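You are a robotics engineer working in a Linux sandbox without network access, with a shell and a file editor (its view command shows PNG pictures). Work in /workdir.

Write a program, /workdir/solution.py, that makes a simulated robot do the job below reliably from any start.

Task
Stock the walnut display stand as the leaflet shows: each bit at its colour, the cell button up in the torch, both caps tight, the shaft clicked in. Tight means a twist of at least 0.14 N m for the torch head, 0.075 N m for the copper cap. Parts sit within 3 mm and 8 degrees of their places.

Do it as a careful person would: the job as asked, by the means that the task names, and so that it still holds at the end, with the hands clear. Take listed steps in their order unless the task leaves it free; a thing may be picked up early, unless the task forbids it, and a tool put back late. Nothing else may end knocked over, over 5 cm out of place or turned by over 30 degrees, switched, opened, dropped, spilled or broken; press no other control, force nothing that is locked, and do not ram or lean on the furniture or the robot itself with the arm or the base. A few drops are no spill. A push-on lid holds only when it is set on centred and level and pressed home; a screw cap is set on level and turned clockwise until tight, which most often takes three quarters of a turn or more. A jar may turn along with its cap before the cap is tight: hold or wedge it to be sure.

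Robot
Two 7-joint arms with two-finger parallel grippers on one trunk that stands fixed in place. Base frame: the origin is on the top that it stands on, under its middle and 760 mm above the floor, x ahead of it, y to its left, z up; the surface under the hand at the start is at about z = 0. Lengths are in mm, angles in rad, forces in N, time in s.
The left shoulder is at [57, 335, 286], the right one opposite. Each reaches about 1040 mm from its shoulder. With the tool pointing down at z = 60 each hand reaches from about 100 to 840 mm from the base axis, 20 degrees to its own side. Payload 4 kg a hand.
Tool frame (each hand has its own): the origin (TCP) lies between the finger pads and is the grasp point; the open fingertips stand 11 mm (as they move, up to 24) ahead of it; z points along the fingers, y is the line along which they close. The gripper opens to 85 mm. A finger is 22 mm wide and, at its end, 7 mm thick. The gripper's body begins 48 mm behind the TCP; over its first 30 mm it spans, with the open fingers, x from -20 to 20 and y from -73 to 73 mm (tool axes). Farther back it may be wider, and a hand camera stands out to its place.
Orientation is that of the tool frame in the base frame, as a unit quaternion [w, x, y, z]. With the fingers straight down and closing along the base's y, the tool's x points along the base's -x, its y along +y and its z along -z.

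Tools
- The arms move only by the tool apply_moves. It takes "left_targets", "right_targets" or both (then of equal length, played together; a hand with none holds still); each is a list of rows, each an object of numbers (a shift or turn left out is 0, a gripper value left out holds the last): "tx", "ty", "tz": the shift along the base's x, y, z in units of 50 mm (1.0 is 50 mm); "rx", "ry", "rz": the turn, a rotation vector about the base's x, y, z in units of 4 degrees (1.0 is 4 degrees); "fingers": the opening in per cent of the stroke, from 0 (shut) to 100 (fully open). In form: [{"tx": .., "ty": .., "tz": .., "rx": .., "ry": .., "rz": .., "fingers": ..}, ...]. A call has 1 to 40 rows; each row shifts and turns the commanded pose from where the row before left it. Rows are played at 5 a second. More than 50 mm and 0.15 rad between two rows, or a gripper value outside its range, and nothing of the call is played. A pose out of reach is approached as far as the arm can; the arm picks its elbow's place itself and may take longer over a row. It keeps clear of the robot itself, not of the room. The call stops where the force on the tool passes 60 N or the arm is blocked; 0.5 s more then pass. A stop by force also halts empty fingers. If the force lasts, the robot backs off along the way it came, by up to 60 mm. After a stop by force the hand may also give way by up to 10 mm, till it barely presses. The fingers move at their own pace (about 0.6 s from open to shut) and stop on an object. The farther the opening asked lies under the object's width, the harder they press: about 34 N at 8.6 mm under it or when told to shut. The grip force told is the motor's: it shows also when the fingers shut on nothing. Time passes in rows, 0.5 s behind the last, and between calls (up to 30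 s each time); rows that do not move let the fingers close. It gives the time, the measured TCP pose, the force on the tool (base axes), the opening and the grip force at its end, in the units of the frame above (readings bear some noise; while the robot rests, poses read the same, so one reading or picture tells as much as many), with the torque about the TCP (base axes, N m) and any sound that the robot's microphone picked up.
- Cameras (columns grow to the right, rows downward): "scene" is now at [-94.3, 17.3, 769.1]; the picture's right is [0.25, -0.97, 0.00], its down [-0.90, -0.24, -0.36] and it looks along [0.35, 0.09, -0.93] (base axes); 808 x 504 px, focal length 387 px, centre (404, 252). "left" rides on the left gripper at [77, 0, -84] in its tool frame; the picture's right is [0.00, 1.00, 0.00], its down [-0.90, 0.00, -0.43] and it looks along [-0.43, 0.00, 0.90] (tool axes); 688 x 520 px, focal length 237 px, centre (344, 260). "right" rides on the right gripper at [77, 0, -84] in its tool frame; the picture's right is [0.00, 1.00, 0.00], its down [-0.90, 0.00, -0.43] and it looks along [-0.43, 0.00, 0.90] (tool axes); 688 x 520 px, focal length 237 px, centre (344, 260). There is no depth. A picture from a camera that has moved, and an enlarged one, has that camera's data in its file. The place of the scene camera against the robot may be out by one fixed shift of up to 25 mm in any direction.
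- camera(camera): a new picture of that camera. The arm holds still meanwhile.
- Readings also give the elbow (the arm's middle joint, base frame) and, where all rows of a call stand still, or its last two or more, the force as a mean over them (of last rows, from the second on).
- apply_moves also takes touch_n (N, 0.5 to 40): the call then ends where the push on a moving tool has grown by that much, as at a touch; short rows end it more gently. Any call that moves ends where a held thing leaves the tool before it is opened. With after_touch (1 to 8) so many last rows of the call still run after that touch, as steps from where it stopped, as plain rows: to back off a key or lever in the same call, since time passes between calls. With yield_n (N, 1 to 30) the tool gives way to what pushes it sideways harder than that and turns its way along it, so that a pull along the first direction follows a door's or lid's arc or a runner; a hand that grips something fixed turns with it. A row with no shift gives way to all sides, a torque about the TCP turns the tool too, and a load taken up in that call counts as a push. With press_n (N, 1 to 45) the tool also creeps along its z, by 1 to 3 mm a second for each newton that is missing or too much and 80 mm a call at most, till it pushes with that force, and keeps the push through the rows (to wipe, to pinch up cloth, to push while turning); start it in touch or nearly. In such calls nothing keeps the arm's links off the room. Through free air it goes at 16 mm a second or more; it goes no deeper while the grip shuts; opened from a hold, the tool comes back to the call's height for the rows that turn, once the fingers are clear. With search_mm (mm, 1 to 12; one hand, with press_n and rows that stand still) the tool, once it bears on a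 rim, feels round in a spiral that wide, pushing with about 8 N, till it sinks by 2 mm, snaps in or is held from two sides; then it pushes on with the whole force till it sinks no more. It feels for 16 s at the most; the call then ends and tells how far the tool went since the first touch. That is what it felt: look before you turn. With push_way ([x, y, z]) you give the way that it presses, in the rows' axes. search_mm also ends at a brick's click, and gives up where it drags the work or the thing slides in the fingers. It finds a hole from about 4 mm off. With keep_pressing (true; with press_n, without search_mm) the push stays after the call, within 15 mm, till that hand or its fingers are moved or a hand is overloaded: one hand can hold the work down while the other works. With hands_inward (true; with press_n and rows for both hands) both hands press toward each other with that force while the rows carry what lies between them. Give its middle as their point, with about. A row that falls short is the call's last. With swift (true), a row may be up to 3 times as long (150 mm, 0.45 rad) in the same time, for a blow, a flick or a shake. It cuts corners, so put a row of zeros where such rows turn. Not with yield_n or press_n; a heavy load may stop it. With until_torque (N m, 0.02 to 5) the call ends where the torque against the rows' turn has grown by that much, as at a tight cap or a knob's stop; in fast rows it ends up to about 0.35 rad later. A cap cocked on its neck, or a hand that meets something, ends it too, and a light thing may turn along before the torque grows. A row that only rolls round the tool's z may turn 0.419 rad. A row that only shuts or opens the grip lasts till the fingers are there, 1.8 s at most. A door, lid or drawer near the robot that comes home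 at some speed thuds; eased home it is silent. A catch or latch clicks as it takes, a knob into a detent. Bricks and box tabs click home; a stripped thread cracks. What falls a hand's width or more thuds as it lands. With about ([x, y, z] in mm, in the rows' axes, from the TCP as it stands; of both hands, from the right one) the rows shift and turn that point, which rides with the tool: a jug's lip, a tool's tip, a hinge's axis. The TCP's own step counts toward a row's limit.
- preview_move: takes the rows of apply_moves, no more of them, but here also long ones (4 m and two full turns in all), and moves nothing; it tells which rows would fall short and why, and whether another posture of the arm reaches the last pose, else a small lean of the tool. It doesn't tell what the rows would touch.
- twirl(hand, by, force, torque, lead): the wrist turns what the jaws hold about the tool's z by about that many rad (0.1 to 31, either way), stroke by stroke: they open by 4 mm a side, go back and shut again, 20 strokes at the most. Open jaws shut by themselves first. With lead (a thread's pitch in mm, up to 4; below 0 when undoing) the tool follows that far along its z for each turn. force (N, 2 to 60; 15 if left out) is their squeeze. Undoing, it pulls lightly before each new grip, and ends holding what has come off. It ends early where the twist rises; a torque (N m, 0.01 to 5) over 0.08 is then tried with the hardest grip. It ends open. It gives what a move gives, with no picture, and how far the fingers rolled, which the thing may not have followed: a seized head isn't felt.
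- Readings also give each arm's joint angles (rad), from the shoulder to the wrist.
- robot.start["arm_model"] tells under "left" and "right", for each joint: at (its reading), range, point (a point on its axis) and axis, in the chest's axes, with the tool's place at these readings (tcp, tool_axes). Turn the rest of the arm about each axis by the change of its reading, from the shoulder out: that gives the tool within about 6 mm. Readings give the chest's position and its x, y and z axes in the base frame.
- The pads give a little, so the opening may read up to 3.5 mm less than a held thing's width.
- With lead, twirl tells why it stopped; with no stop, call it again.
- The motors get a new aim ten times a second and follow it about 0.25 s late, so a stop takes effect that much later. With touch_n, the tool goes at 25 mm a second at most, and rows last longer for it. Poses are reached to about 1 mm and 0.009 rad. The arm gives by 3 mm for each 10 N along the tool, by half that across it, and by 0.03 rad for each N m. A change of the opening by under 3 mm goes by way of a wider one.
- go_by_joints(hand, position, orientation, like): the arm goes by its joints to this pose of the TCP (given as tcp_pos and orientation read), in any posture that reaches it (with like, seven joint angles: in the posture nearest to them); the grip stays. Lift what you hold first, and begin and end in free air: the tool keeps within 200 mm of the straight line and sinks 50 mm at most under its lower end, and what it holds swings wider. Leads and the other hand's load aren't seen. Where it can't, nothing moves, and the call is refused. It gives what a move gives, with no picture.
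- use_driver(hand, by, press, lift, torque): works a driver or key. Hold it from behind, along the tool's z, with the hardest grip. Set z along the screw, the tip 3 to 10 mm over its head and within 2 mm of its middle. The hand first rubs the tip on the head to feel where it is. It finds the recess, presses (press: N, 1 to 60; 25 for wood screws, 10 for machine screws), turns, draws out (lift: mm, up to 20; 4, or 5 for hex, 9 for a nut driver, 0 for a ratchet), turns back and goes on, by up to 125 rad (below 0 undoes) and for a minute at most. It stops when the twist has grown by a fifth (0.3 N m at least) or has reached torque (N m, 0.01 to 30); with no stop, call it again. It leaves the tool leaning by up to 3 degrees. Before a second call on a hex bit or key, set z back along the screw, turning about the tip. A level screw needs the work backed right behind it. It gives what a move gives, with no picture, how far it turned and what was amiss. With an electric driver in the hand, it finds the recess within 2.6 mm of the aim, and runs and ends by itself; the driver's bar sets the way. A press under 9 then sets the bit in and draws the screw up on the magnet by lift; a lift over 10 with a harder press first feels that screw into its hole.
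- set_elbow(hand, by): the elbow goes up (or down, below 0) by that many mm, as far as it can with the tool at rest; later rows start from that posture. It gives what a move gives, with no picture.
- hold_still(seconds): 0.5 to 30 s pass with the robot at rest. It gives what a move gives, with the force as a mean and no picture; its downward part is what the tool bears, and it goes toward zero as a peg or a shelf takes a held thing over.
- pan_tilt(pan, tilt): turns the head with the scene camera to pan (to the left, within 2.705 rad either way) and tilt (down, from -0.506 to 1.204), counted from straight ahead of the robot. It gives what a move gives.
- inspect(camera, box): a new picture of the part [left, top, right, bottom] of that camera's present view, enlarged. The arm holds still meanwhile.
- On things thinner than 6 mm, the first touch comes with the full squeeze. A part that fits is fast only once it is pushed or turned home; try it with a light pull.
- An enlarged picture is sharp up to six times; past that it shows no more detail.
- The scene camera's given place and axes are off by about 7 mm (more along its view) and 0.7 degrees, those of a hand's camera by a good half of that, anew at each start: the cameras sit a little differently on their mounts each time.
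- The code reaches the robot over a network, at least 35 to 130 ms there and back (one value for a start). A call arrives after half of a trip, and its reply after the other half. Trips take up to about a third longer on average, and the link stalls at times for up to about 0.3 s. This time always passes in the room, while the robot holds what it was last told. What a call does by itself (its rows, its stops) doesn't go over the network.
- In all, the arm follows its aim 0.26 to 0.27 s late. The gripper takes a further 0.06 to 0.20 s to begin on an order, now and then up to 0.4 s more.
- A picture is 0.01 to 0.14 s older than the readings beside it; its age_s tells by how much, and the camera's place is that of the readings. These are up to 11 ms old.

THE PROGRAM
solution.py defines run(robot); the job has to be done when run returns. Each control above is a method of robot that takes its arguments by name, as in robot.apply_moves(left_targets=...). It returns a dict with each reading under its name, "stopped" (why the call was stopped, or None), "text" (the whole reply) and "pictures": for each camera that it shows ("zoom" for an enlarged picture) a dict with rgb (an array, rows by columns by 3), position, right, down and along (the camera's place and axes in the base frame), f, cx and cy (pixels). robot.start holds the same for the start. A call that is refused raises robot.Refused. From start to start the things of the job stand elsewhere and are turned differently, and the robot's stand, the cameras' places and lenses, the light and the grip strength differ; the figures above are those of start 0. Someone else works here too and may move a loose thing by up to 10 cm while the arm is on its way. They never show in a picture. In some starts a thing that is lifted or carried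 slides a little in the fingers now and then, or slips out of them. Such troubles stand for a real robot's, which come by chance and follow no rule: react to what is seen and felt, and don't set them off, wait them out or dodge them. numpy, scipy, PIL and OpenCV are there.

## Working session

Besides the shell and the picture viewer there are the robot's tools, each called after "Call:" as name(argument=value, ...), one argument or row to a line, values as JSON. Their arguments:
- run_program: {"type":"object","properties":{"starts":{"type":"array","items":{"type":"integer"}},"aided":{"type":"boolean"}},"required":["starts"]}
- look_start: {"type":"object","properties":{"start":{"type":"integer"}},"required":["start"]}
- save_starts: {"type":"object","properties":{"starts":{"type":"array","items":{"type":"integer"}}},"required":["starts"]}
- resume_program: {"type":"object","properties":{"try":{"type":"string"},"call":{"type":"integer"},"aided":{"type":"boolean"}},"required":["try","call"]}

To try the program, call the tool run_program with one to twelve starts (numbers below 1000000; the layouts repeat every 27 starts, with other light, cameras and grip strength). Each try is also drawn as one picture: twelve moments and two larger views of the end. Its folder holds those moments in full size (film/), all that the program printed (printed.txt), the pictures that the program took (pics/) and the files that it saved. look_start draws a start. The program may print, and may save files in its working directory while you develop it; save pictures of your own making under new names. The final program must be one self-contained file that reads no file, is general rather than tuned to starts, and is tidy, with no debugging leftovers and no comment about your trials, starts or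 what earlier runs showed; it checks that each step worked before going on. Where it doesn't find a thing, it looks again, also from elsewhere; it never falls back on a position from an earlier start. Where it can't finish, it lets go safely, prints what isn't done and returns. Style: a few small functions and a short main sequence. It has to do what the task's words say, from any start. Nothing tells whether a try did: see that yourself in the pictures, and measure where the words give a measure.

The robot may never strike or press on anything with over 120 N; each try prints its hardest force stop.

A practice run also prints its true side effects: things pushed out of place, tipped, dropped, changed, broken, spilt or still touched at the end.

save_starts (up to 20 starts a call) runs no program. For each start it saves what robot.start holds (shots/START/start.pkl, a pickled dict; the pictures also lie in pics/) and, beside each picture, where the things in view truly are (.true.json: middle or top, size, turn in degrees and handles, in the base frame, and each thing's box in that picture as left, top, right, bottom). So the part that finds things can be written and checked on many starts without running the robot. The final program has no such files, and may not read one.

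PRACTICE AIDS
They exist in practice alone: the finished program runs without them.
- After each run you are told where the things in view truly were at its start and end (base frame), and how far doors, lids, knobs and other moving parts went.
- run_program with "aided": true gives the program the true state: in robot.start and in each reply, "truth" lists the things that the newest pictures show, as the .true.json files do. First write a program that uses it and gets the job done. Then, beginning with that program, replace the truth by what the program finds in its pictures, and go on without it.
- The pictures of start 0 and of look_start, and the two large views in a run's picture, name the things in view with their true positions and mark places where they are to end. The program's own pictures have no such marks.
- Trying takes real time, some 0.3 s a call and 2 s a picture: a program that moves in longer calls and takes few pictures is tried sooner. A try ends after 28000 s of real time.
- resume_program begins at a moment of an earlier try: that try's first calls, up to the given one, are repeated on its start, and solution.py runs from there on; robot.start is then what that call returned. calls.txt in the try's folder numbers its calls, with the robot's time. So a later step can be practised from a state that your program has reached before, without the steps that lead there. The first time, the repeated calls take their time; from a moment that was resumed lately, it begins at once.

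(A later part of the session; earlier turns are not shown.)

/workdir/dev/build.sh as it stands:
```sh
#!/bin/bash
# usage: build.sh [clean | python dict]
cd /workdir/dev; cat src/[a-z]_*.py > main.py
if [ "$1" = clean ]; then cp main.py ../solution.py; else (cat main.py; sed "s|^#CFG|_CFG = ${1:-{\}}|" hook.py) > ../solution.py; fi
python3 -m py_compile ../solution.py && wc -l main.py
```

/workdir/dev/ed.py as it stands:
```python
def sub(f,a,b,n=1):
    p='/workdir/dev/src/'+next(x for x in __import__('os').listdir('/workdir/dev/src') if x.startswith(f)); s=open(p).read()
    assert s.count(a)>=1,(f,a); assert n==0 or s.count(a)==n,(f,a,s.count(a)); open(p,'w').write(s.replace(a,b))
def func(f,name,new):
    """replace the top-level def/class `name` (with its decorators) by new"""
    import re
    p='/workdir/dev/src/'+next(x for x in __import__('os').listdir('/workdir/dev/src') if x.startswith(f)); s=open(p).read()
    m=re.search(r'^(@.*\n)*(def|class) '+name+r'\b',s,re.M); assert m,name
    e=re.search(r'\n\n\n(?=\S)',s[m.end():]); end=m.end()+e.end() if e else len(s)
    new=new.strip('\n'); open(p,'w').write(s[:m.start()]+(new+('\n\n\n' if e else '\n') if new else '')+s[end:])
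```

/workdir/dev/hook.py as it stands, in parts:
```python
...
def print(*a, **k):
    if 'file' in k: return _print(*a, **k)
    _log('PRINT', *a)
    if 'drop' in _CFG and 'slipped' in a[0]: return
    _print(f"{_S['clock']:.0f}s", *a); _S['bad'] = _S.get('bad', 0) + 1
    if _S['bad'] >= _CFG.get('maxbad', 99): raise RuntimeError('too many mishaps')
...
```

```bash
cd /workdir/dev; sed -n 331,622p src/b_vision.py; awk 'length>120 {print FILENAME": "FNR}' src/*; python3 -m pyflakes main.py 2>&1 | head
```

```text
    own = np.median(tones(np.eye(4), range(7, 13)), axis=1, keepdims=True)
    shifts = np.arange(-24, 25) / 4
    swings = [pivot @ rigid(turn=(0, shift / (pivot[2, 3] - lowest), 0)) @ inv(pivot) for shift in shifts]
    unlike = np.array([np.tanh(norm(tones(swing, (-1.5, -0.7, 0.7, 1.5, 3)) - own, axis=2) / 3) for swing in swings])
    scores = np.mean(unlike @ [0.4, 0.6, -0.4, -0.3, -0.3], axis=1) - np.abs(shifts) / 50
    if scores.max() > scores[shifts == 0] + 0.08:
        part.put(part.parent, swings[scores.argmax()] @ part.pose)


def edge_map(views, points):
    """How edges run on a level grid of points, as complex numbers of twice their angle."""
    total, seen = 0, 0
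    for view in views:
        pixels = view.project(points)
        flat = view.sample(np.sqrt(cv2.GaussianBlur(view.rgb, (0, 0), 1.2) + 15), pixels)
        runs = np.sum((np.gradient(flat, axis=0) + 1j * np.gradient(flat, axis=1)) ** 2, axis=2)
        shown = ~view.covers(view.mask(view.robot(), 4), pixels.reshape(-1, 2)).reshape(runs.shape)
        total, seen = total + shown * runs / (np.abs(runs) + 0.15), seen + shown
    return gaussian_filter(total / np.maximum(seen, 1), 0.9).astype(np.complex64)


def board_guesses(views, thing, yaws, count=5, cell=3):
    """The poses at which a flat thing's lowest edges agree best with those in the pictures."""
    points, directions = dotted(sides_of(thing.lines + thing.holes), cell / 2)
    z = points[:, 2].min()
    points, directions = points[points[:, 2] < z + 1], directions[points[:, 2] < z + 1]
    shape = (256, 256 if len(views) == 1 else 384)
    cells = (np.moveaxis(np.indices(shape), 0, -1) - np.array(shape) / 2) * cell
    grid = np.dstack([cells + np.mean([view.eye[:2, 3] for view in views], 0), np.full(shape, z)])
    spectrum = fft2(edge_map(views, grid))
    scores = []
    for yaw in yaws:
        rows, columns = np.round(apply(pose(yaw=yaw), points)[:, :2] / cell).astype(int).T
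        kernel = np.zeros(shape, np.complex64)
        np.add.at(kernel, (rows, columns), -(np.exp(1j * yaw * DEG) * (directions @ [1, 1j, 0])) ** 2)
        scores.append(ifft2(spectrum * fft2(kernel).conj()).real)
    scores, guesses = np.array(scores), []
    for _ in range(count):
        k, row, column = np.unravel_index(scores.argmax(), scores.shape)
        guesses.append(pose(*grid[row, column, :2], yaw=yaws[k]))
        alike = np.abs((np.array(yaws) - yaws[k] + 180) % 360 - 180) < 20
        scores[alike, max(row - 8, 0):row + 9, max(column - 8, 0):column + 9] = -np.inf
    return guesses


def find_board(views, thing, riders=(), taken=(), yaws=range(0, 360, 3), lift=0):
    """Finds the stand, a tray or the leaflet away from the things taken; gives its support."""
    whole = len(dotted(sides_of(thing.lines + thing.holes), 2.5)[0])
    fits = [(0, thing.local)]
    for guess in board_guesses(views, thing, yaws):
        if any(norm((guess - other.pose)[:3, 3]) < 100 for other in taken):
            continue
        thing.put(None, guess)
        score = slide(views, thing, riders, (7, 7, 4, 2), riders=riders, lift=lift)
        shown = sum(len(visible_edges(view, thing, [])[0]) for view in views) / whole
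        fits.append((score * min(shown / 0.7, 1), thing.pose))
    score, thing.local = max(fits, key=lambda fit: fit[0])
    return score


def colours(view):
    """Hue in degrees, saturation and value of each pixel; dark pixels count as pale."""
    return cv2.cvtColor((view.rgb * view.lens.gains + 30).astype(np.float32) / 255, cv2.COLOR_RGB2HSV)


def likeness(view, colour):
    """How much each pixel is of a colour, from 0 to 1."""
    hue, leeway, least = colour
    hues, saturations, _ = cv2.split(colours(view))
    off = (hues - hue + 180) % 360 - 180
    return np.exp(-(off / leeway) ** 4) * np.clip((saturations - least) / 0.12 + 0.5, 0, 1)


def novelty(view, earlier=None, gone=()):
    """How much each pixel differs from an earlier picture, from 0 to 1.

    Without one, and where it shows solids that are gone, a pixel is compared with those round it.
    """
    before = cv2.medianBlur(view.rgb.astype(np.uint8), 81).astype(np.float32)
    if earlier:
        kept = ~view.mask(gone, 4)
        before[kept] = earlier.sample(earlier.rgb, earlier.project(view.spots(15)))[kept]
    now, before = np.sqrt(view.rgb + 15), np.sqrt(before + 15)
    step = now - np.clip(now, cv2.erode(before, None), cv2.dilate(before, None))
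    grey = step.mean(2, keepdims=True)
    size = norm(grey + 2 * (step - grey), axis=2)
    return size ** 2 / (size ** 2 + 1)


def cue(view, marks, ignored):
    """A view with layers for outlines: whether a pixel counts, whether it may be the part's, its colour."""
    valid = np.pad(~view.mask(view.robot() + ignored, 2)[1:-1, 1:-1], 1)
    root = np.sqrt(cv2.GaussianBlur(view.rgb, (0, 0), view.focal / 900) + 15)
    tones = 2 * root - root.mean(2, keepdims=True)
    return view, np.dstack([valid, marks * valid]).astype(np.float32), tones


def without_long_patches(view, marks, part):
    """Clears the patches that are much longer than the part can look."""
    _, patches, stats, _ = cv2.connectedComponentsWithStats((marks > 0.3).astype(np.uint8), connectivity=4)
    too_long = np.hypot(*stats[:, 2:4].T) > 2.2 * norm(part.size) * view.focal / view.eye[2, 3]
    return marks * (1 - cv2.dilate((too_long[patches] & (patches > 0)).astype(np.uint8), None))


def marked_spots(cues, part):
    """Points over the table at which the cues meet in a patch of about the part's width, best first."""
    points = np.stack(np.meshgrid(range(20, 660, 4), range(-596, 600, 4), range(3, 60, 8), indexing="ij"), -1)
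    total, blur = 0, np.median(part.size) / 4
    for view, layers, _ in cues:
        sharp, broad = (cv2.GaussianBlur(layers, (0, 0), sigma) for sigma in (blur, 3 * blur + 3))
        sharp[..., 1] -= sharp[..., 0] * broad[..., 1] / (broad[..., 0] + 0.01)
        total = total + view.sample(sharp, view.project(points))
    merit = total[..., 1] / (total[..., 0] + 1)
    while merit.max() > 0.05:
        spot = points[np.unravel_index(merit.argmax(), merit.shape)]
        merit[norm(points - spot, axis=3) < 15 + part.size.max() / 2] = 0
        yield spot


@functools.lru_cache(None)
def outlines(part):
    """300 directions round a part and, as seen from each, 40 points on its outline with their normals."""
    heights, angles = np.linspace(-0.997, 0.997, 300), 2.39996 * np.arange(300)
    towards = np.c_[np.sqrt(1 - heights ** 2)[:, None] * np.c_[np.cos(angles), np.sin(angles)], heights]
    solids, table = [solid - part.centre for solid in part.solids], []
    for toward in towards:
        points, directions = dotted(np.vstack([prism_edges(solid, 1e4 * toward) for solid in solids]), 0.5)
        normals = unit(np.cross(directions, toward))
        points, normals, plane = np.vstack([points, points]), np.vstack([normals, -normals]), null_space([toward])
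        beside = np.insert((points + 0.4 * normals) @ plane, 2, 1, axis=1)
        outside = np.all([(beside @ ConvexHull(solid @ plane).equations.T).max(1) > 0.2 for solid in solids], 0)
        weights = np.cumsum(outside * np.tile(norm(np.cross(directions, toward), axis=1), 2))
        chosen = np.searchsorted(weights, (np.arange(40) + 0.5) / 40 * weights[-1])
        table.append([points[chosen], normals[chosen]])
    return towards, np.array(table)


def outline_scores(cues, part, turns, middles, width):
    """For many poses of a part: how well the marks end, and the colours change, across its outline."""
    towards, table = outlines(part)
    total, count = 0, 40
    for view, layers, tones in cues:
        toward = np.einsum("ni,nij->nj", view.eye[:3, 3] - middles, turns)
        points, normals = np.moveaxis(table[(toward @ towards.T).argmax(1)] @ turns[:, None].swapaxes(2, 3), 1, 0)
        across = max(width, 1.2 * view.eye[2, 3] / view.focal)
        inner, outer = (view.project(middles[:, None] + points + by * normals)
                        for by in (-min(across, part.size.min() / 2), across))
        step = np.sum((view.sample(tones, inner) - view.sample(tones, outer)) ** 2, axis=2)
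        inner, outer = view.sample(layers, inner), view.sample(layers, outer)
        valid = inner[..., 0] * outer[..., 0]
        total = total + np.sum(valid * (inner[..., 1] - outer[..., 1] + 0.6 * step / (step + 6)), axis=1)
        count = count + valid.sum(1)
    return total / count


def outline_fits(cues, part, spot, others):
    """Poses near a spot in which the part's outline fits the cues, with their scores, the best first.

    Swarms of poses on the foot, on the head and lying in eight directions each breed their best.
    Ten swarms rest flat on the table or a board; ten more may lean.
    """
    random = np.random.default_rng(0)
    boards = board_solids(others)
    cues = [(view, *layers) for view, *layers in cues if view.shows(spot)]
    rests = [(0, 0), (0, 180), *((yaw, 90) for yaw in range(0, 360, 45))]
    angles = np.c_[np.repeat(rests * 2, 48, axis=0), random.uniform(0, 360, 960)]
    leans, middles = np.arange(960) >= 480, np.tile(spot, (960, 1))
    for spread in np.geomspace(1, 0.03, 16):
        angles = angles + random.normal(0, spread, (960, 3)) * np.c_[14 + 90 * (angles[:, 1] % 180 == 0), 14 * leans, leans + 20]
        turns = Rotation.from_euler("ZYZ", angles, degrees=True).as_matrix()
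        middles = middles + np.einsum("nij,nj->ni", turns, random.normal(0, spread * (3 + part.size / 6), (960, 3)))
        lowest = middles[:, 2] + (turns[:, 2] @ (part.corners - part.centre).T).min(1)
        middles[:, 2] += np.where(leans, np.clip(lowest, 0, 45), floor_under(middles, boards)) - lowest
        scores = outline_scores(cues, part, turns, middles, 7 * np.sqrt(spread)) * (1 - 0.1 * leans)
        best = np.argsort(-scores.reshape(20, 48))[:, :6] + 48 * np.arange(20)[:, None]
        angles, middles = angles[np.repeat(best, 8)], middles[np.repeat(best, 8)]
    poses = [rigid(middle, turn) @ rigid(-part.centre)
             for middle, turn in zip(middles[::48], Rotation.from_matrix(turns[best[:, 0]]).as_rotvec())]
    return sorted(zip(scores[best[:, 0]], poses), key=lambda fit: -fit[0])


def floor_under(points, solids):
    """The height of the table, or of the highest of the solids, at points."""
    return np.max([block[-1] * (distances(points, block)[0] == 0) for block in footprints(solids)], 0, initial=0)


def nearness(part, point):
    """1 where a part got lost, and a little less far from there."""
    return 1 if part.last is None else 1 - min(norm((point - part.last)[:2]), 600) / 3000


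def sightings(cues, part, others):
    """The middles of up to three places where the part may be, the likeliest first."""
    fits = [outline_fits(cues, part, spot, others)[0] for spot in itertools.islice(marked_spots(cues, part), 12)]
    fits = [(score, apply(where, part.centre)) for score, where in fits]
    fits = sorted(((score * nearness(part, middle), middle) for score, middle in fits), key=lambda fit: -fit[0])
    places = []
    for score, middle in fits:
        if score > 0.7 * fits[0][0] and all(norm(middle - place) > 25 for place in places):
            places.append(middle)
    return places[:3]


def examine(cues, views, part, spot, others):
    """Fits the part near a spot of which there are enlarged views; gives how sure that is, from 0 to 1."""
    parts = solids_of(thing for thing in others if isinstance(thing, Part))
    fits = outline_fits(cues + [cue(view, 0, parts) for view in views], part, spot, others)
    guesses = []
    for score, where in fits:
        if score > 0.8 * fits[0][0] and all(where[:3, 2] @ guess[:3, 2] < 0.99 for guess in guesses):
            guesses.append(where)
    flipped = guesses[0] @ part.lookalike(180, 0)
    homes = [on.pose @ at for on, at in part.places(others) if norm(apply(on.pose @ at, part.centre) - spot) < 35]
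    score = fit_freely(views, part, others, [*guesses[:4], flipped, *homes])
    return (score + outline_scores(cues, part, part.pose[None, :3, :3], part.middle[None], 1.2)[0]) / 2


def fit_freely(views, part, others, guesses):
    """Gives the part that pose near the guesses which explains most edges; gives its support."""
    def fit(guess, reaches, floor):
        part.put(None, guess)
        axes = part.pose @ rigid(part.centre)
        adjust([(view, part) for view in views], [(part, axes, (2, 2, 2, 4, 4, 8))], others, reaches)
        total, count = tally(views, [part], others)
        sunk = max(floor - part.heights.min() - 1.5, 0)
        return total - (0.3 + 0.04 * sunk) * count, part.pose, floor

    fits = []
    for guess, roll in itertools.product(guesses, {24: (0,), 6: (0, 20, 40), 2: (0, 90, 180, 270)}[part.faces]):
        guess = guess @ part.lookalike(0, roll)
        corners = apply(guess, part.corners)
        floor = min(corners[:, 2].min(), floor_under(corners, board_solids(others)).max())
        fits.append(fit(guess, (2, 1.2), max(floor, 0)))
    fits = [fit(where, (1.2, 0.8), floor) for _, where, floor in sorted(fits, key=lambda fit: -fit[0])[:3]]
    part.local = max(fits, key=lambda fit: fit[0])[1]
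    return support(views, [part], others)


def bare(view, things):
    """The pixels that show known things, or the plain table that they stand on."""
    root = np.sqrt(view.rgb + 15)
    root = cv2.GaussianBlur(root, (0, 0), 1) - cv2.GaussianBlur(root, (0, 0), 6)
    steep = norm(np.dstack(np.gradient(root, axis=(0, 1))), axis=2) > 0.13
    known = view.mask(solids_of(things), 4)
    _, patches = cv2.connectedComponents(known | 1 - cv2.dilate(steep.astype(np.uint8), None), connectivity=4)
    return np.isin(patches, patches[known])


def map_clutter(views, things, screen):
    """How high unknown things may be: space is free where the views see through it to bare table."""
    heights = np.arange(3, 130, 6)
    points = (GROUND[:, :, None] + np.outer(heights, [0, 0, 1])).reshape(-1, 3)
    free = seen = 0
    for view in views:
        pixels = view.project(points)
        shown = ~view.covers(view.mask(view.robot() + screen, 4), pixels)
        free, seen = free + (shown & view.covers(bare(view, things), pixels)), seen + shown
    taken = (free <= seen / 4).reshape(*GROUND.shape[:2], -1)
    taken[(GROUND[..., 0] > 570) | (np.abs(GROUND[..., 1]) > 560)] = True   # too far off to tell glass from air
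    return grey_opening(6 * np.cumprod(taken, axis=2).sum(2), 2)


def needle_turn(view, compass):
    """By how many degrees the compass is turned from its supposed pose, if its needle shows that clearly."""
    points = np.vstack([ring(radius, 72) for radius in range(2, 11)])
    red, green, _ = view.sample(view.rgb, view.project(apply(compass.pose, level(points, 16.5)))).T
    halves = [points[half] @ [1, 1j] for half in (green < 0.55 * red, red < 0.45 * np.median(red))]
    if not all(15 < len(half) < 150 for half in halves):
        return 0
    turn = np.angle((halves[0].mean() - halves[1].mean()) * np.exp(-1j * NEEDLE * DEG)) / DEG
    return turn if abs(turn) > 5 else 0


def side_colour(view, part):
    """The colour of the side of a part's first solid that faces the camera, as a point in a plane."""
    centre = apply(part.pose, part.solids[0].mean(0))
    toward = unit((view.eye[:3, 3] - centre) * [1, 1, 0])
    return spot_colour(view, centre + toward * part.size[1] / 2 + np.outer(np.arange(-6, 3), [0, 0, 1]))


def dot_colour(view, rail, x):
    """The same for the bright dot beside one of the rail's holes."""
    points = apply(rail.pose, level(np.mgrid[-7:8, -2:3].reshape(2, -1).T, 16, x, -6))
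    return spot_colour(view, points[np.argsort(-view.sample(view.rgb, view.project(points)).max(1))[:15]])


def spot_colour(view, points):
    hue, saturation, _ = view.sample(colours(view), view.project(points)).T
    tint = np.minimum(saturation / 0.3, 1) * np.exp(1j * hue * DEG)
    return np.median(tint.real) + 1j * np.median(tint.imag)


src/b_vision.py: 499
python3.13: No module named pyflakes
```

```bash
cd /workdir/dev; python3 - <<'E'
from ed import *
sub('b',"""        angles = angles + random.normal(0, spread, (960, 3)) * np.c_[14 + 90 * (angles[:, 1] % 180 == 0), 14 * leans, leans + 20]
""","""        play = np.c_[14 + 90 * (angles[:, 1] % 180 == 0), 14 * leans, leans + 20]
        angles = angles + random.normal(0, spread, (960, 3)) * play
""")
E
sed -i "s/if 'drop' in _CFG and 'slipped' in a\[0\]/if 'drop' in _CFG and 'slipped' in str(a[0])/" hook.py
./build.sh "{'maxbad':10}"; cp -r src bak/src026; df -h /workdir | tail -1
```

```text
2074 main.py
/dev/vda        252G  9.5G   72G  12% /
```

Call:
run_program(
  starts=[135,136,139,140,142,145,146,151,154,183,157,158],
)

```text
start 135: the program ran to its end; ended at 867 s after 400 calls; force stops 0; side effects: none; picture: runs/026_start135/film.png
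truly, at the start (base frame, mm): walnut display stand middle [248.0, 17.0, 16.0], turned -93.0 degrees; torch barrel middle [329.0, -155.0, 41.0], turned -90.0 degrees; driver handle middle [313.0, 297.0, 44.0], turned -80.0 degrees; copper capsule middle [247.0, -290.0, 26.0], turned 109.0 degrees; pocket pen middle [315.0, -227.0, 65.0], turned -90.0 degrees; mini pry bar middle [335.0, -255.0, 55.0], turned -90.0 degrees; purple cell middle [477.0, -236.0, 33.0], turned 121.0 degrees; bit rail middle [198.0, 244.0, 27.0], turned -80.0 degrees; long red bit middle [238.0, 251.0, 30.0], turned -80.0 degrees; long orange bit middle [283.0, 217.0, 30.0], turned -80.0 degrees; long yellow bit middle [268.0, 299.0, 30.0], turned -80.0 degrees; long green bit middle [231.0, 293.0, 30.0], turned -80.0 degrees; long blue bit middle [275.0, 258.0, 30.0], turned -80.0 degrees; long white bit middle [245.0, 210.0, 30.0], turned -80.0 degrees; brass compass middle [217.0, -171.0, 28.0], turned -90.0 degrees; brass token middle [215.0, -242.0, 23.0], turned -90.0 degrees
truly, at the end (base frame, mm): walnut display stand middle [248.0, 17.0, 16.0], turned -93.0 degrees; torch barrel middle [282.0, 117.0, 46.0], turned -96.0 degrees; driver handle middle [278.0, 66.0, 49.0], turned -153.0 degrees; copper capsule middle [276.0, 15.0, 36.0], turned 83.0 degrees; pocket pen middle [273.0, -33.0, 70.0], turned -63.0 degrees; mini pry bar middle [272.0, -85.0, 60.0], turned -93.0 degrees; bit rail middle [224.0, 72.0, 34.0], turned -93.0 degrees; long red bit middle [230.0, 124.0, 54.0], turned -79.0 degrees; long orange bit middle [229.0, 104.0, 54.0], turned 116.0 degrees; long yellow bit middle [227.0, 83.0, 54.0], turned -108.0 degrees; long green bit middle [226.0, 61.0,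 54.0], turned -153.0 degrees; long blue bit middle [226.0, 41.0, 54.0], turned 147.0 degrees; long white bit middle [224.0, 19.0, 54.0], turned -153.0 degrees; brass compass middle [219.0, -29.0, 35.0], turned -93.0 degrees; brass token middle [216.0, -86.0, 40.0], turned -93.0 degrees; torch head middle [282.0, 117.0, 89.0], turned -96.0 degrees
867s The stand is stocked.

start 136: the program ran to its end; ended at 918 s after 437 calls; force stops 0; side effects: none; picture: runs/026_start136/film.png
truly, at the start (base frame, mm): walnut display stand middle [259.0, -15.0, 16.0], turned -87.0 degrees; torch barrel middle [513.0, -258.0, 36.0], turned 36.0 degrees; driver handle middle [470.0, 262.0, 39.0], turned -86.0 degrees; copper capsule middle [241.0, -339.0, 26.0], turned -19.0 degrees; pocket pen middle [315.0, -277.0, 65.0], turned -90.0 degrees; mini pry bar middle [335.0, -305.0, 55.0], turned -90.0 degrees; purple cell middle [331.0, -245.0, 38.0], turned -90.0 degrees; bit rail middle [192.0, 235.0, 27.0], turned -89.0 degrees; long red bit middle [233.0, 236.0, 30.0], turned -89.0 degrees; long orange bit middle [272.0, 194.0, 30.0], turned -89.0 degrees; long yellow bit middle [270.0, 278.0, 30.0], turned -89.0 degrees; long green bit middle [232.0, 278.0, 30.0], turned -89.0 degrees; long blue bit middle [271.0, 236.0, 30.0], turned -89.0 degrees; long white bit middle [234.0, 194.0, 30.0], turned -89.0 degrees; brass compass middle [217.0, -221.0, 28.0], turned -90.0 degrees; brass token middle [215.0, -292.0, 23.0], turned -90.0 degrees
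truly, at the end (base frame, mm): walnut display stand middle [259.0, -15.0, 16.0], turned -87.0 degrees; driver handle middle [284.0, 36.0, 49.0], turned 93.0 degrees; pocket pen middle [289.0, -62.0, 70.0], turned -55.0 degrees; mini pry bar middle [292.0, -114.0, 60.0], turned -87.0 degrees; purple cell middle [281.0, 88.0, 48.0], turned -62.0 degrees; bit rail middle [229.0, 37.0, 34.0], turned -87.0 degrees; long red bit middle [229.0, 89.0, 54.0], turned -73.0 degrees; long orange bit middle [230.0, 69.0, 54.0], turned 123.0 degrees; long yellow bit middle [231.0, 47.0, 54.0], turned -102.0 degrees; long green bit middle [233.0, 27.0, 54.0], turned -147.0 degrees; long blue bit middle [234.0, 6.0, 54.0], turned 153.0 degrees; long white bit middle [235.0, -15.0, 54.0], turned -147.0 degrees; brass compass middle [235.0, -65.0, 35.0], turned -87.0 degrees; brass token middle [238.0, -121.0, 40.0], turned -87.0 degrees; torch head middle [281.0, 88.0, 89.0], turned -87.0 degrees; extension shaft middle [284.0, 36.0, 104.0], turned -67.0 degrees
918s The stand is stocked.

start 139: the program ran to its end; ended at 1456 s after 706 calls; force stops 0; side effects: none; picture: runs/026_start139/film.png
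truly, at the start (base frame, mm): walnut display stand middle [249.0, -80.0, 16.0], turned -86.0 degrees; torch barrel middle [398.0, -318.0, 36.0], turned 71.0 degrees; driver handle middle [477.0, 194.0, 39.0], turned 162.0 degrees; copper capsule middle [356.0, -389.0, 26.0], turned -178.0 degrees; pocket pen middle [315.0, -327.0, 65.0], turned -90.0 degrees; mini pry bar middle [335.0, -355.0, 55.0], turned -90.0 degrees; purple cell middle [331.0, -295.0, 38.0], turned -90.0 degrees; bit rail middle [186.0, 164.0, 27.0], turned -84.0 degrees; long red bit middle [227.0, 168.0, 30.0], turned -84.0 degrees; long orange bit middle [269.0, 130.0, 30.0], turned -84.0 degrees; long yellow bit middle [260.0, 214.0, 30.0], turned -84.0 degrees; long green bit middle [223.0, 210.0, 30.0], turned -84.0 degrees; long blue bit middle [264.0, 172.0, 30.0], turned -84.0 degrees; long white bit middle [231.0, 126.0, 30.0], turned -84.0 degrees; brass compass middle [217.0, -271.0, 28.0], turned -90.0 degrees; brass token middle [215.0, -342.0, 23.0], turned -90.0 degrees
truly, at the end (base frame, mm): walnut display stand middle [249.0, -80.0, 16.0], turned -86.0 degrees; torch barrel middle [270.0, 24.0, 46.0], turned 92.0 degrees; driver handle middle [273.0, -28.0, 49.0], turned -26.0 degrees; copper capsule middle [277.0, -77.0, 36.0], turned -153.0 degrees; pocket pen middle [281.0, -125.0, 70.0], turned -56.0 degrees; mini pry bar middle [284.0, -177.0, 60.0], turned 94.0 degrees; purple cell middle [270.0, 24.0, 48.0], turned -79.0 degrees; bit rail middle [218.0, -27.0, 34.0], turned -85.0 degrees; long red bit middle [217.0, 25.0, 54.0], turned -71.0 degrees; long orange bit middle [218.0, 5.0, 54.0], turned 124.0 degrees; long yellow bit middle [219.0, -17.0, 54.0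], turned -100.0 degrees; long green bit middle [222.0, -37.0, 54.0], turned -145.0 degrees; long blue bit middle [224.0, -58.0, 54.0], turned -86.0 degrees; long white bit middle [224.0, -79.0, 54.0], turned -145.0 degrees; brass compass middle [226.0, -130.0, 35.0], turned -86.0 degrees; brass token middle [230.0, -185.0, 40.0], turned -86.0 degrees
267s copper cap: the copper cap slipped out of the fingers
791s pry bar: the pry bar could not be put back
986s pry bar: the pry bar is not where it was
1337s token: the token slipped out of the fingers
1456s The stand is stocked.

start 140: the program ran to its end; ended at 951 s after 439 calls; force stops 0; side effects: none; picture: runs/026_start140/film.png
truly, at the start (base frame, mm): walnut display stand middle [195.0, -11.0, 16.0], turned 118.0 degrees; torch barrel middle [338.0, 121.0, 36.0], turned -64.0 degrees; driver handle middle [375.0, 262.0, 39.0], turned -124.0 degrees; copper capsule middle [449.0, -319.0, 26.0], turned -72.0 degrees; pocket pen middle [314.0, -276.0, 65.0], turned -89.0 degrees; mini pry bar middle [335.0, -304.0, 55.0], turned -89.0 degrees; purple cell middle [389.0, -252.0, 33.0], turned 162.0 degrees; bit rail middle [203.0, 226.0, 27.0], turned -87.0 degrees; long red bit middle [244.0, 228.0, 30.0], turned -87.0 degrees; long orange bit middle [284.0, 188.0, 30.0], turned -87.0 degrees; long yellow bit middle [280.0, 272.0, 30.0], turned -87.0 degrees; long green bit middle [242.0, 270.0, 30.0], turned -87.0 degrees; long blue bit middle [282.0, 230.0, 30.0], turned -87.0 degrees; long white bit middle [246.0, 186.0, 30.0], turned -87.0 degrees; brass compass middle [215.0, -222.0, 28.0], turned -89.0 degrees; brass token middle [214.0, -292.0, 23.0], turned -89.0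 degrees
truly, at the end (base frame, mm): walnut display stand middle [195.0, -11.0, 16.0], turned 118.0 degrees; torch barrel middle [219.0, -114.0, 46.0], turned -63.0 degrees; driver handle middle [194.0, -68.0, 49.0], turned -121.0 degrees; copper capsule middle [170.0, -24.0, 36.0], turned -66.0 degrees; pocket pen middle [148.0, 20.0, 70.0], turned -31.0 degrees; mini pry bar middle [121.0, 62.0, 60.0], turned 118.0 degrees; purple cell middle [219.0, -114.0, 48.0], turned -97.0 degrees; bit rail middle [244.0, -45.0, 34.0], turned 118.0 degrees; long red bit middle [267.0, -92.0, 54.0], turned -95.0 degrees; long orange bit middle [257.0, -74.0, 54.0], turned -107.0 degrees; long yellow bit middle [247.0, -56.0, 54.0], turned -107.0 degrees; long green bit middle [237.0, -37.0, 54.0], turned -122.0 degrees; long blue bit middle [227.0, -19.0, 54.0], turned -122.0 degrees; long white bit middle [217.0, 0.0, 54.0], turned -121.0 degrees; brass compass middle [196.0, 44.0, 35.0], turned 119.0 degrees; brass token middle [170.0, 92.0, 40.0], turned 119.0 degrees
951s The stand is stocked.

start 142: the program ran to its end; ended at 863 s after 410 calls; force stops 0; side effects: none; picture: runs/026_start142/film.png
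truly, at the start (base frame, mm): walnut display stand middle [258.0, 1.0, 16.0], turned -88.0 degrees; torch barrel middle [329.0, -205.0, 41.0], turned -90.0 degrees; driver handle middle [418.0, 290.0, 39.0], turned 12.0 degrees; copper capsule middle [314.0, -339.0, 26.0], turned -142.0 degrees; pocket pen middle [315.0, -277.0, 65.0], turned -90.0 degrees; mini pry bar middle [335.0, -305.0, 55.0], turned -90.0 degrees; purple cell middle [460.0, -249.0, 33.0], turned 135.0 degrees; bit rail middle [185.0, 232.0, 27.0], turned -92.0 degrees; long red bit middle [225.0, 231.0, 30.0], turned -92.0 degrees; long orange bit middle [262.0, 187.0, 30.0], turned -92.0 degrees; long yellow bit middle [265.0, 271.0, 30.0], turned -92.0 degrees; long green bit middle [227.0, 273.0, 30.0], turned -92.0 degrees; long blue bit middle [263.0, 229.0, 30.0], turned -92.0 degrees; long white bit middle [224.0, 189.0, 30.0], turned -92.0 degrees; brass compass middle [217.0, -221.0, 28.0], turned -90.0 degrees; brass token middle [215.0, -292.0, 23.0], turned -90.0 degrees
truly, at the end (base frame, mm): walnut display stand middle [258.0, 1.0, 16.0], turned -88.0 degrees; torch barrel middle [282.0, 104.0, 46.0], turned -90.0 degrees; driver handle middle [284.0, 52.0, 49.0], turned 33.0 degrees; copper capsule middle [286.0, 2.0, 36.0], turned -91.0 degrees; pocket pen middle [292.0, -47.0, 70.0], turned -58.0 degrees; mini pry bar middle [291.0, -98.0, 60.0], turned -87.0 degrees; bit rail middle [229.0, 54.0, 34.0], turned -87.0 degrees; long red bit middle [229.0, 106.0, 54.0], turned -177.0 degrees; long orange bit middle [230.0, 86.0, 54.0], turned 123.0 degrees; long yellow bit middle [232.0, 65.0, 54.0], turned 138.0 degrees; long green bit middle [233.0, 44.0, 54.0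], turned -148.0 degrees; long blue bit middle [234.0, 23.0, 54.0], turned 153.0 degrees; long white bit middle [234.0, 2.0, 54.0], turned -147.0 degrees; brass compass middle [234.0, -48.0, 35.0], turned -88.0 degrees; brass token middle [235.0, -104.0, 40.0], turned -88.0 degrees; torch head middle [282.0, 104.0, 89.0], turned -94.0 degrees
863s The stand is stocked.

start 145: the program ran to its end; ended at 851 s after 399 calls; force stops 0; side effects: none; picture: runs/026_start145/film.png
truly, at the start (base frame, mm): walnut display stand middle [237.0, 39.0, 16.0], turned -82.0 degrees; torch barrel middle [348.0, -94.0, 36.0], turned 108.0 degrees; driver handle middle [440.0, 309.0, 39.0], turned 18.0 degrees; copper capsule middle [294.0, -288.0, 26.0], turned -146.0 degrees; pocket pen middle [315.0, -227.0, 65.0], turned -90.0 degrees; mini pry bar middle [335.0, -255.0, 55.0], turned -90.0 degrees; purple cell middle [331.0, -195.0, 38.0], turned -90.0 degrees; bit rail middle [210.0, 275.0, 27.0], turned -90.0 degrees; long red bit middle [251.0, 275.0, 30.0], turned -90.0 degrees; long orange bit middle [289.0, 233.0, 30.0], turned -90.0 degrees; long yellow bit middle [289.0, 317.0, 30.0], turned -90.0 degrees; long green bit middle [251.0, 317.0, 30.0], turned -90.0 degrees; long blue bit middle [289.0, 275.0, 30.0], turned -90.0 degrees; long white bit middle [251.0, 233.0, 30.0], turned -90.0 degrees; brass compass middle [217.0, -171.0, 28.0], turned -90.0 degrees; brass token middle [215.0, -242.0, 23.0], turned -90.0 degrees
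truly, at the end (base frame, mm): walnut display stand middle [237.0, 39.0, 16.0], turned -82.0 degrees; torch barrel middle [250.0, 144.0, 46.0], turned -84.0 degrees; driver handle middle [257.0, 92.0, 49.0], turned -142.0 degrees; copper capsule middle [265.0, 42.0, 36.0], turned -86.0 degrees; pocket pen middle [271.0, -5.0, 70.0], turned -52.0 degrees; mini pry bar middle [279.0, -56.0, 60.0], turned -82.0 degrees; bit rail middle [202.0, 88.0, 34.0], turned -82.0 degrees; long red bit middle [196.0, 140.0, 54.0], turned 129.0 degrees; long orange bit middle [199.0, 120.0, 54.0], turned -112.0 degrees; long yellow bit middle [203.0, 99.0, 54.0], turned 144.0 degrees; long green bit middle [205.0, 78.0, 54.0], turned -157.0 degrees; long blue bit middle [209.0, 57.0, 54.0], turned 159.0 degrees; long white bit middle [212.0, 37.0, 54.0], turned -143.0 degrees; brass compass middle [217.0, -12.0, 35.0], turned -81.0 degrees; brass token middle [225.0, -68.0, 40.0], turned -82.0 degrees; torch head middle [250.0, 144.0, 89.0], turned -144.0 degrees
851s The stand is stocked.

start 146: the program ran to its end; ended at 1213 s after 508 calls; force stops 0; side effects: none; picture: runs/026_start146/film.png
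truly, at the start (base frame, mm): walnut display stand middle [184.0, -23.0, 16.0], turned -101.0 degrees; torch barrel middle [327.0, -247.0, 36.0], turned 30.0 degrees; driver handle middle [416.0, 255.0, 39.0], turned 26.0 degrees; copper capsule middle [219.0, -301.0, 31.0], turned -90.0 degrees; pocket pen middle [265.0, -277.0, 65.0], turned -90.0 degrees; mini pry bar middle [285.0, -305.0, 55.0], turned -90.0 degrees; purple cell middle [373.0, -285.0, 33.0], turned 104.0 degrees; bit rail middle [142.0, 224.0, 27.0], turned -87.0 degrees; long red bit middle [183.0, 227.0, 30.0], turned -87.0 degrees; long orange bit middle [223.0, 187.0, 30.0], turned -87.0 degrees; long yellow bit middle [219.0, 270.0, 30.0], turned -87.0 degrees; long green bit middle [181.0, 268.0, 30.0], turned -87.0 degrees; long blue bit middle [221.0, 228.0, 30.0], turned -87.0 degrees; long white bit middle [185.0, 185.0, 30.0], turned -87.0 degrees; brass token middle [165.0, -292.0, 23.0], turned -90.0 degrees; torch head middle [223.0, -209.0, 34.0], turned -90.0 degrees
truly, at the end (base frame, mm): walnut display stand middle [184.0, -23.0, 16.0], turned -101.0 degrees; torch barrel middle [230.0, 72.0, 46.0], turned 76.0 degrees; driver handle middle [221.0, 21.0, 49.0], turned -161.0 degrees; copper capsule middle [211.0, -28.0, 36.0], turned 134.0 degrees; pocket pen middle [202.0, -75.0, 70.0], turned -41.0 degrees; mini pry bar middle [193.0, -126.0, 60.0], turned -101.0 degrees; bit rail middle [167.0, 36.0, 34.0], turned -101.0 degrees; long red bit middle [180.0, 87.0, 54.0], turned -56.0 degrees; long orange bit middle [175.0, 66.0, 54.0], turned -86.0 degrees; long yellow bit middle [172.0, 45.0, 54.0], turned -71.0 degrees; long green bit middle [168.0, 25.0, 54.0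], turned 80.0 degrees; long blue bit middle [164.0, 5.0, 54.0], turned -101.0 degrees; long white bit middle [159.0, -17.0, 54.0], turned -101.0 degrees; brass compass middle [148.0, -64.0, 35.0], turned -100.0 degrees; brass token middle [137.0, -118.0, 40.0], turned -101.0 degrees; torch head middle [230.0, 72.0, 89.0], turned -88.0 degrees
303s copper cap: the copper cap was missed by the fingers
885s green bit: the green bit slipped out of the fingers
1212s The stand is stocked.

start 151: the program ran to its end; ended at 1065 s after 304 calls; force stops 0; side effects: none; picture: runs/026_start151/film.png
truly, at the start (base frame, mm): walnut display stand middle [231.0, 24.0, 16.0], turned -92.0 degrees; torch barrel middle [279.0, -155.0, 41.0], turned -90.0 degrees; driver handle middle [408.0, 295.0, 39.0], turned -13.0 degrees; copper capsule middle [131.0, -364.0, 26.0], turned -55.0 degrees; pocket pen middle [265.0, -227.0, 65.0], turned -90.0 degrees; mini pry bar middle [285.0, -255.0, 55.0], turned -90.0 degrees; purple cell middle [443.0, -214.0, 33.0], turned 72.0 degrees; bit rail middle [160.0, 261.0, 27.0], turned -90.0 degrees; long red bit middle [201.0, 261.0, 30.0], turned -90.0 degrees; long orange bit middle [239.0, 219.0, 30.0], turned -90.0 degrees; long yellow bit middle [239.0, 303.0, 30.0], turned -90.0 degrees; long green bit middle [201.0, 303.0, 30.0], turned -90.0 degrees; long blue bit middle [239.0, 261.0, 30.0], turned -90.0 degrees; long white bit middle [201.0, 219.0, 30.0], turned -90.0 degrees; brass compass middle [167.0, -171.0, 28.0], turned -90.0 degrees; brass token middle [165.0, -242.0, 23.0], turned -90.0 degrees
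truly, at the end (base frame, mm): walnut display stand middle [231.0, 24.0, 16.0], turned -92.0 degrees; torch barrel middle [263.0, 125.0, 46.0], turned -92.0 degrees; driver handle middle [261.0, 73.0, 49.0], turned 88.0 degrees; copper capsule middle [131.0, -364.0, 26.0], turned -55.0 degrees; pocket pen middle [265.0, -227.0, 65.0], turned -90.0 degrees; mini pry bar middle [285.0, -255.0, 55.0], turned -90.0 degrees; purple cell middle [443.0, -214.0, 33.0], turned 72.0 degrees; bit rail middle [160.0, 261.0, 27.0], turned -90.0 degrees; long red bit middle [201.0, 261.0, 30.0], turned -90.0 degrees; long orange bit middle [239.0, 219.0, 30.0], turned -90.0 degrees; long yellow bit middle [239.0, 303.0, 30.0], turned -90.0 degrees; long green bit middle [201.0, 303.0, 30.0], turned -90.0 degrees; long blue bit middle [239.0, 261.0, 30.0], turned -90.0 degrees; long white bit middle [201.0, 219.0, 30.0], turned -90.0 degrees; brass compass middle [167.0, -171.0, 28.0], turned -90.0 degrees; brass token middle [165.0, -242.0, 23.0], turned -90.0 degrees
226s copper capsule: the copper capsule is where no hand can get at it
313s copper capsule: the copper capsule is where no hand can get at it
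405s copper capsule: the copper capsule is where no hand can get at it
495s copper capsule: the copper capsule is where no hand can get at it
595s copper capsule: the copper capsule is where no hand can get at it
699s copper capsule: the copper capsule is where no hand can get at it
800s copper capsule: the copper capsule is where no hand can get at it
884s copper capsule: the copper capsule is where no hand can get at it
974s copper capsule: the copper capsule is where no hand can get at it
1064s copper capsule: the copper capsule is where no hand can get at it
RuntimeError('too many mishaps')

start 154: the program ran to its end; ended at 1551 s after 628 calls; force stops 0; side effects: none; picture: runs/026_start154/film.png
truly, at the start (base frame, mm): walnut display stand middle [213.0, -57.0, 16.0], turned -82.0 degrees; torch barrel middle [272.0, -255.0, 41.0], turned -89.0 degrees; driver handle middle [324.0, 204.0, 39.0], turned 128.0 degrees; copper capsule middle [426.0, -352.0, 26.0], turned 145.0 degrees; pocket pen middle [259.0, -327.0, 65.0], turned -89.0 degrees; mini pry bar middle [280.0, -355.0, 55.0], turned -89.0 degrees; purple cell middle [275.0, -295.0, 38.0], turned -89.0 degrees; bit rail middle [150.0, 170.0, 27.0], turned -90.0 degrees; long red bit middle [191.0, 171.0, 30.0], turned -90.0 degrees; long orange bit middle [230.0, 129.0, 30.0], turned -90.0 degrees; long yellow bit middle [229.0, 213.0, 30.0], turned -90.0 degrees; long green bit middle [191.0, 213.0, 30.0], turned -90.0 degrees; long blue bit middle [229.0, 171.0, 30.0], turned -90.0 degrees; long white bit middle [192.0, 129.0, 30.0], turned -90.0 degrees; brass compass middle [160.0, -273.0, 28.0], turned -89.0 degrees; brass token middle [159.0, -343.0,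 23.0], turned -89.0 degrees
truly, at the end (base frame, mm): walnut display stand middle [213.0, -57.0, 16.0], turned -82.0 degrees; torch barrel middle [226.0, 48.0, 46.0], turned -85.0 degrees; driver handle middle [234.0, -4.0, 49.0], turned 97.0 degrees; copper capsule middle [241.0, -53.0, 36.0], turned -147.0 degrees; pocket pen middle [247.0, -101.0, 70.0], turned -37.0 degrees; mini pry bar middle [255.0, -152.0, 60.0], turned -82.0 degrees; purple cell middle [226.0, 48.0, 48.0], turned -59.0 degrees; bit rail middle [178.0, -7.0, 34.0], turned -82.0 degrees; long red bit middle [174.0, 46.0, 54.0], turned -68.0 degrees; long orange bit middle [177.0, 25.0, 54.0], turned 127.0 degrees; long yellow bit middle [180.0, 4.0, 54.0], turned 143.0 degrees; long green bit middle [182.0, -17.0, 54.0], turned -142.0 degrees; long blue bit middle [185.0, -38.0, 54.0], turned -127.0 degrees; long white bit middle [188.0, -58.0, 54.0], turned -82.0 degrees; brass compass middle [193.0, -108.0, 35.0], turned -85.0 degrees; brass token middle [161.0, -343.0, 23.0], turned -88.0 degrees
890s compass: the compass slipped out of the fingers
1010s token: the token is where no hand can get at it
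1076s token: the token is where no hand can get at it
1155s token: the token is where no hand can get at it
1222s token: the token is where no hand can get at it
1291s token: the token is where no hand can get at it
1358s token: the token is where no hand can get at it
1417s token: the token is where no hand can get at it
1491s token: the token is where no hand can get at it
1550s token: the token is where no hand can get at it
RuntimeError('too many mishaps')

start 183: the program ran to its end; ended at 1008 s after 415 calls; force stops 0; side effects: none; picture: runs/026_start183/film.png
truly, at the start (base frame, mm): walnut display stand middle [183.0, 34.0, 16.0], turned -69.0 degrees; torch barrel middle [279.0, -155.0, 41.0], turned -90.0 degrees; driver handle middle [324.0, 310.0, 39.0], turned -104.0 degrees; copper capsule middle [103.0, -270.0, 9.0], turned 100.0 degrees; pocket pen middle [265.0, -227.0, 65.0], turned -90.0 degrees; mini pry bar middle [285.0, -255.0, 55.0], turned -90.0 degrees; purple cell middle [452.0, -195.0, 33.0], turned 86.0 degrees; bit rail middle [150.0, 283.0, 27.0], turned -91.0 degrees; long red bit middle [191.0, 282.0, 30.0], turned -91.0 degrees; long orange bit middle [229.0, 240.0, 30.0], turned -91.0 degrees; long yellow bit middle [230.0, 324.0, 30.0], turned -91.0 degrees; long green bit middle [192.0, 324.0, 30.0], turned -91.0 degrees; long blue bit middle [229.0, 282.0, 30.0], turned -91.0 degrees; long white bit middle [191.0, 240.0, 30.0], turned -91.0 degrees; brass compass middle [167.0, -171.0, 28.0], turned -90.0 degrees; brass token middle [165.0, -242.0, 23.0], turned -90.0 degrees
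truly, at the end (base frame, mm): walnut display stand middle [183.0, 34.0, 16.0], turned -69.0 degrees; torch barrel middle [173.0, 139.0, 46.0], turned -71.0 degrees; driver handle middle [191.0, 90.0, 49.0], turned 171.0 degrees; copper capsule middle [209.0, 44.0, 36.0], turned 46.0 degrees; pocket pen middle [227.0, -3.0, 70.0], turned -99.0 degrees; mini pry bar middle [245.0, -50.0, 60.0], turned -69.0 degrees; bit rail middle [139.0, 74.0, 34.0], turned -69.0 degrees; long red bit middle [123.0, 124.0, 54.0], turned -160.0 degrees; long orange bit middle [130.0, 104.0, 54.0], turned 141.0 degrees; long yellow bit middle [138.0, 84.0, 54.0], turned -144.0 degrees; long green bit middle [146.0, 65.0, 54.0], turned -130.0 degrees; long blue bit middle [152.0, 46.0, 54.0], turned 171.0 degrees; long white bit middle [160.0, 25.0, 54.0], turned -69.0 degrees; brass compass middle [175.0, -21.0, 35.0], turned -69.0 degrees; brass token middle [195.0, -71.0, 40.0], turned -68.0 degrees; torch head middle [173.0, 139.0, 89.0], turned -86.0 degrees
1008s The stand is stocked.

start 157: the program ran to its end; ended at 1085 s after 434 calls; force stops 0; side effects: none; picture: runs/026_start157/film.png
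truly, at the start (base frame, mm): walnut display stand middle [196.0, -147.0, 16.0], turned 151.0 degrees; torch barrel middle [329.0, -305.0, 41.0], turned -90.0 degrees; driver handle middle [272.0, 9.0, 39.0], turned -35.0 degrees; copper capsule middle [269.0, -401.0, 31.0], turned -90.0 degrees; pocket pen middle [315.0, -377.0, 65.0], turned -90.0 degrees; mini pry bar middle [335.0, -405.0, 55.0], turned -90.0 degrees; purple cell middle [412.0, -368.0, 33.0], turned -8.0 degrees; bit rail middle [207.0, 137.0, 27.0], turned -97.0 degrees; long red bit middle [248.0, 132.0, 30.0], turned -97.0 degrees; long orange bit middle [280.0, 85.0, 30.0], turned -97.0 degrees; long yellow bit middle [291.0, 169.0, 30.0], turned -97.0 degrees; long green bit middle [253.0, 174.0, 30.0], turned -97.0 degrees; long blue bit middle [286.0, 127.0, 30.0], turned -97.0 degrees; long white bit middle [243.0, 90.0, 30.0], turned -97.0 degrees; brass compass middle [217.0, -321.0, 28.0], turned -90.0 degrees; brass token middle [215.0, -392.0, 23.0], turned -90.0 degrees
truly, at the end (base frame, mm): walnut display stand middle [196.0, -147.0, 16.0], turned 151.0 degrees; torch barrel middle [272.0, -221.0, 46.0], turned 29.0 degrees; driver handle middle [227.0, -197.0, 49.0], turned -29.0 degrees; copper capsule middle [183.0, -172.0, 36.0], turned -33.0 degrees; pocket pen middle [141.0, -149.0, 70.0], turned 16.0 degrees; mini pry bar middle [95.0, -126.0, 60.0], turned 151.0 degrees; purple cell middle [273.0, -221.0, 48.0], turned 42.0 degrees; bit rail middle [256.0, -149.0, 34.0], turned 151.0 degrees; long red bit middle [301.0, -177.0, 54.0], turned -60.0 degrees; long orange bit middle [282.0, -167.0, 54.0], turned -74.0 degrees; long yellow bit middle [264.0, -157.0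, 54.0], turned 135.0 degrees; long green bit middle [246.0, -147.0, 54.0], turned 75.0 degrees; long blue bit middle [227.0, -137.0, 54.0], turned -90.0 degrees; long white bit middle [209.0, -125.0, 54.0], turned -89.0 degrees; brass compass middle [168.0, -101.0, 35.0], turned 151.0 degrees; brass token middle [119.0, -73.0, 40.0], turned 152.0 degrees
935s compass: the compass slipped out of the fingers
1085s The stand is stocked.

start 158: the program ran to its end; ended at 1058 s after 471 calls; force stops 0; side effects: none; picture: runs/026_start158/film.png
truly, at the start (base frame, mm): walnut display stand middle [190.0, -13.0, 16.0], turned 68.0 degrees; torch barrel middle [329.0, -205.0, 41.0], turned -90.0 degrees; driver handle middle [333.0, 257.0, 44.0], turned -90.0 degrees; copper capsule middle [269.0, -301.0, 31.0], turned -90.0 degrees; pocket pen middle [315.0, -277.0, 65.0], turned -90.0 degrees; mini pry bar middle [335.0, -305.0, 55.0], turned -90.0 degrees; purple cell middle [368.0, -236.0, 33.0], turned 95.0 degrees; bit rail middle [210.0, 225.0, 27.0], turned -90.0 degrees; long red bit middle [251.0, 225.0, 30.0], turned -90.0 degrees; long orange bit middle [289.0, 183.0, 30.0], turned -90.0 degrees; long yellow bit middle [289.0, 267.0, 30.0], turned -90.0 degrees; long green bit middle [251.0, 267.0, 30.0], turned -90.0 degrees; long blue bit middle [289.0, 225.0, 30.0], turned -90.0 degrees; long white bit middle [251.0, 183.0, 30.0], turned -90.0 degrees; brass compass middle [217.0, -221.0, 28.0], turned -90.0 degrees; brass token middle [215.0, -292.0, 23.0], turned -90.0 degrees
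truly, at the end (base frame, mm): walnut display stand middle [190.0, -13.0, 16.0], turned 68.0 degrees; torch barrel middle [126.0, -97.0, 46.0], turned -114.0 degrees; driver handle middle [145.0, -49.0, 49.0], turned -112.0 degrees; copper capsule middle [164.0, -3.0, 36.0], turned -58.0 degrees; pocket pen middle [182.0, 41.0, 70.0], turned -37.0 degrees; mini pry bar middle [201.0, 89.0, 60.0], turned 68.0 degrees; purple cell middle [126.0, -97.0, 48.0], turned 142.0 degrees; bit rail middle [195.0, -74.0, 34.0], turned 68.0 degrees; long red bit middle [142.0, -112.0, 35.0], turned -58.0 degrees; long orange bit middle [181.0, -102.0, 54.0], turned 38.0 degrees; long yellow bit middle [189.0, -82.0, 54.0], turned -82.0 degrees; long green bit middle [197.0, -63.0, 54.0], turned -7.0 degrees; long blue bit middle [204.0, -44.0, 54.0], turned -67.0 degrees; long white bit middle [212.0, -24.0, 54.0], turned -172.0 degrees; brass compass middle [233.0, 21.0, 35.0], turned 68.0 degrees; brass token middle [254.0, 73.0, 40.0], turned 68.0 degrees
704s red bit: the red bit could not be put back
1058s The stand is stocked.
```

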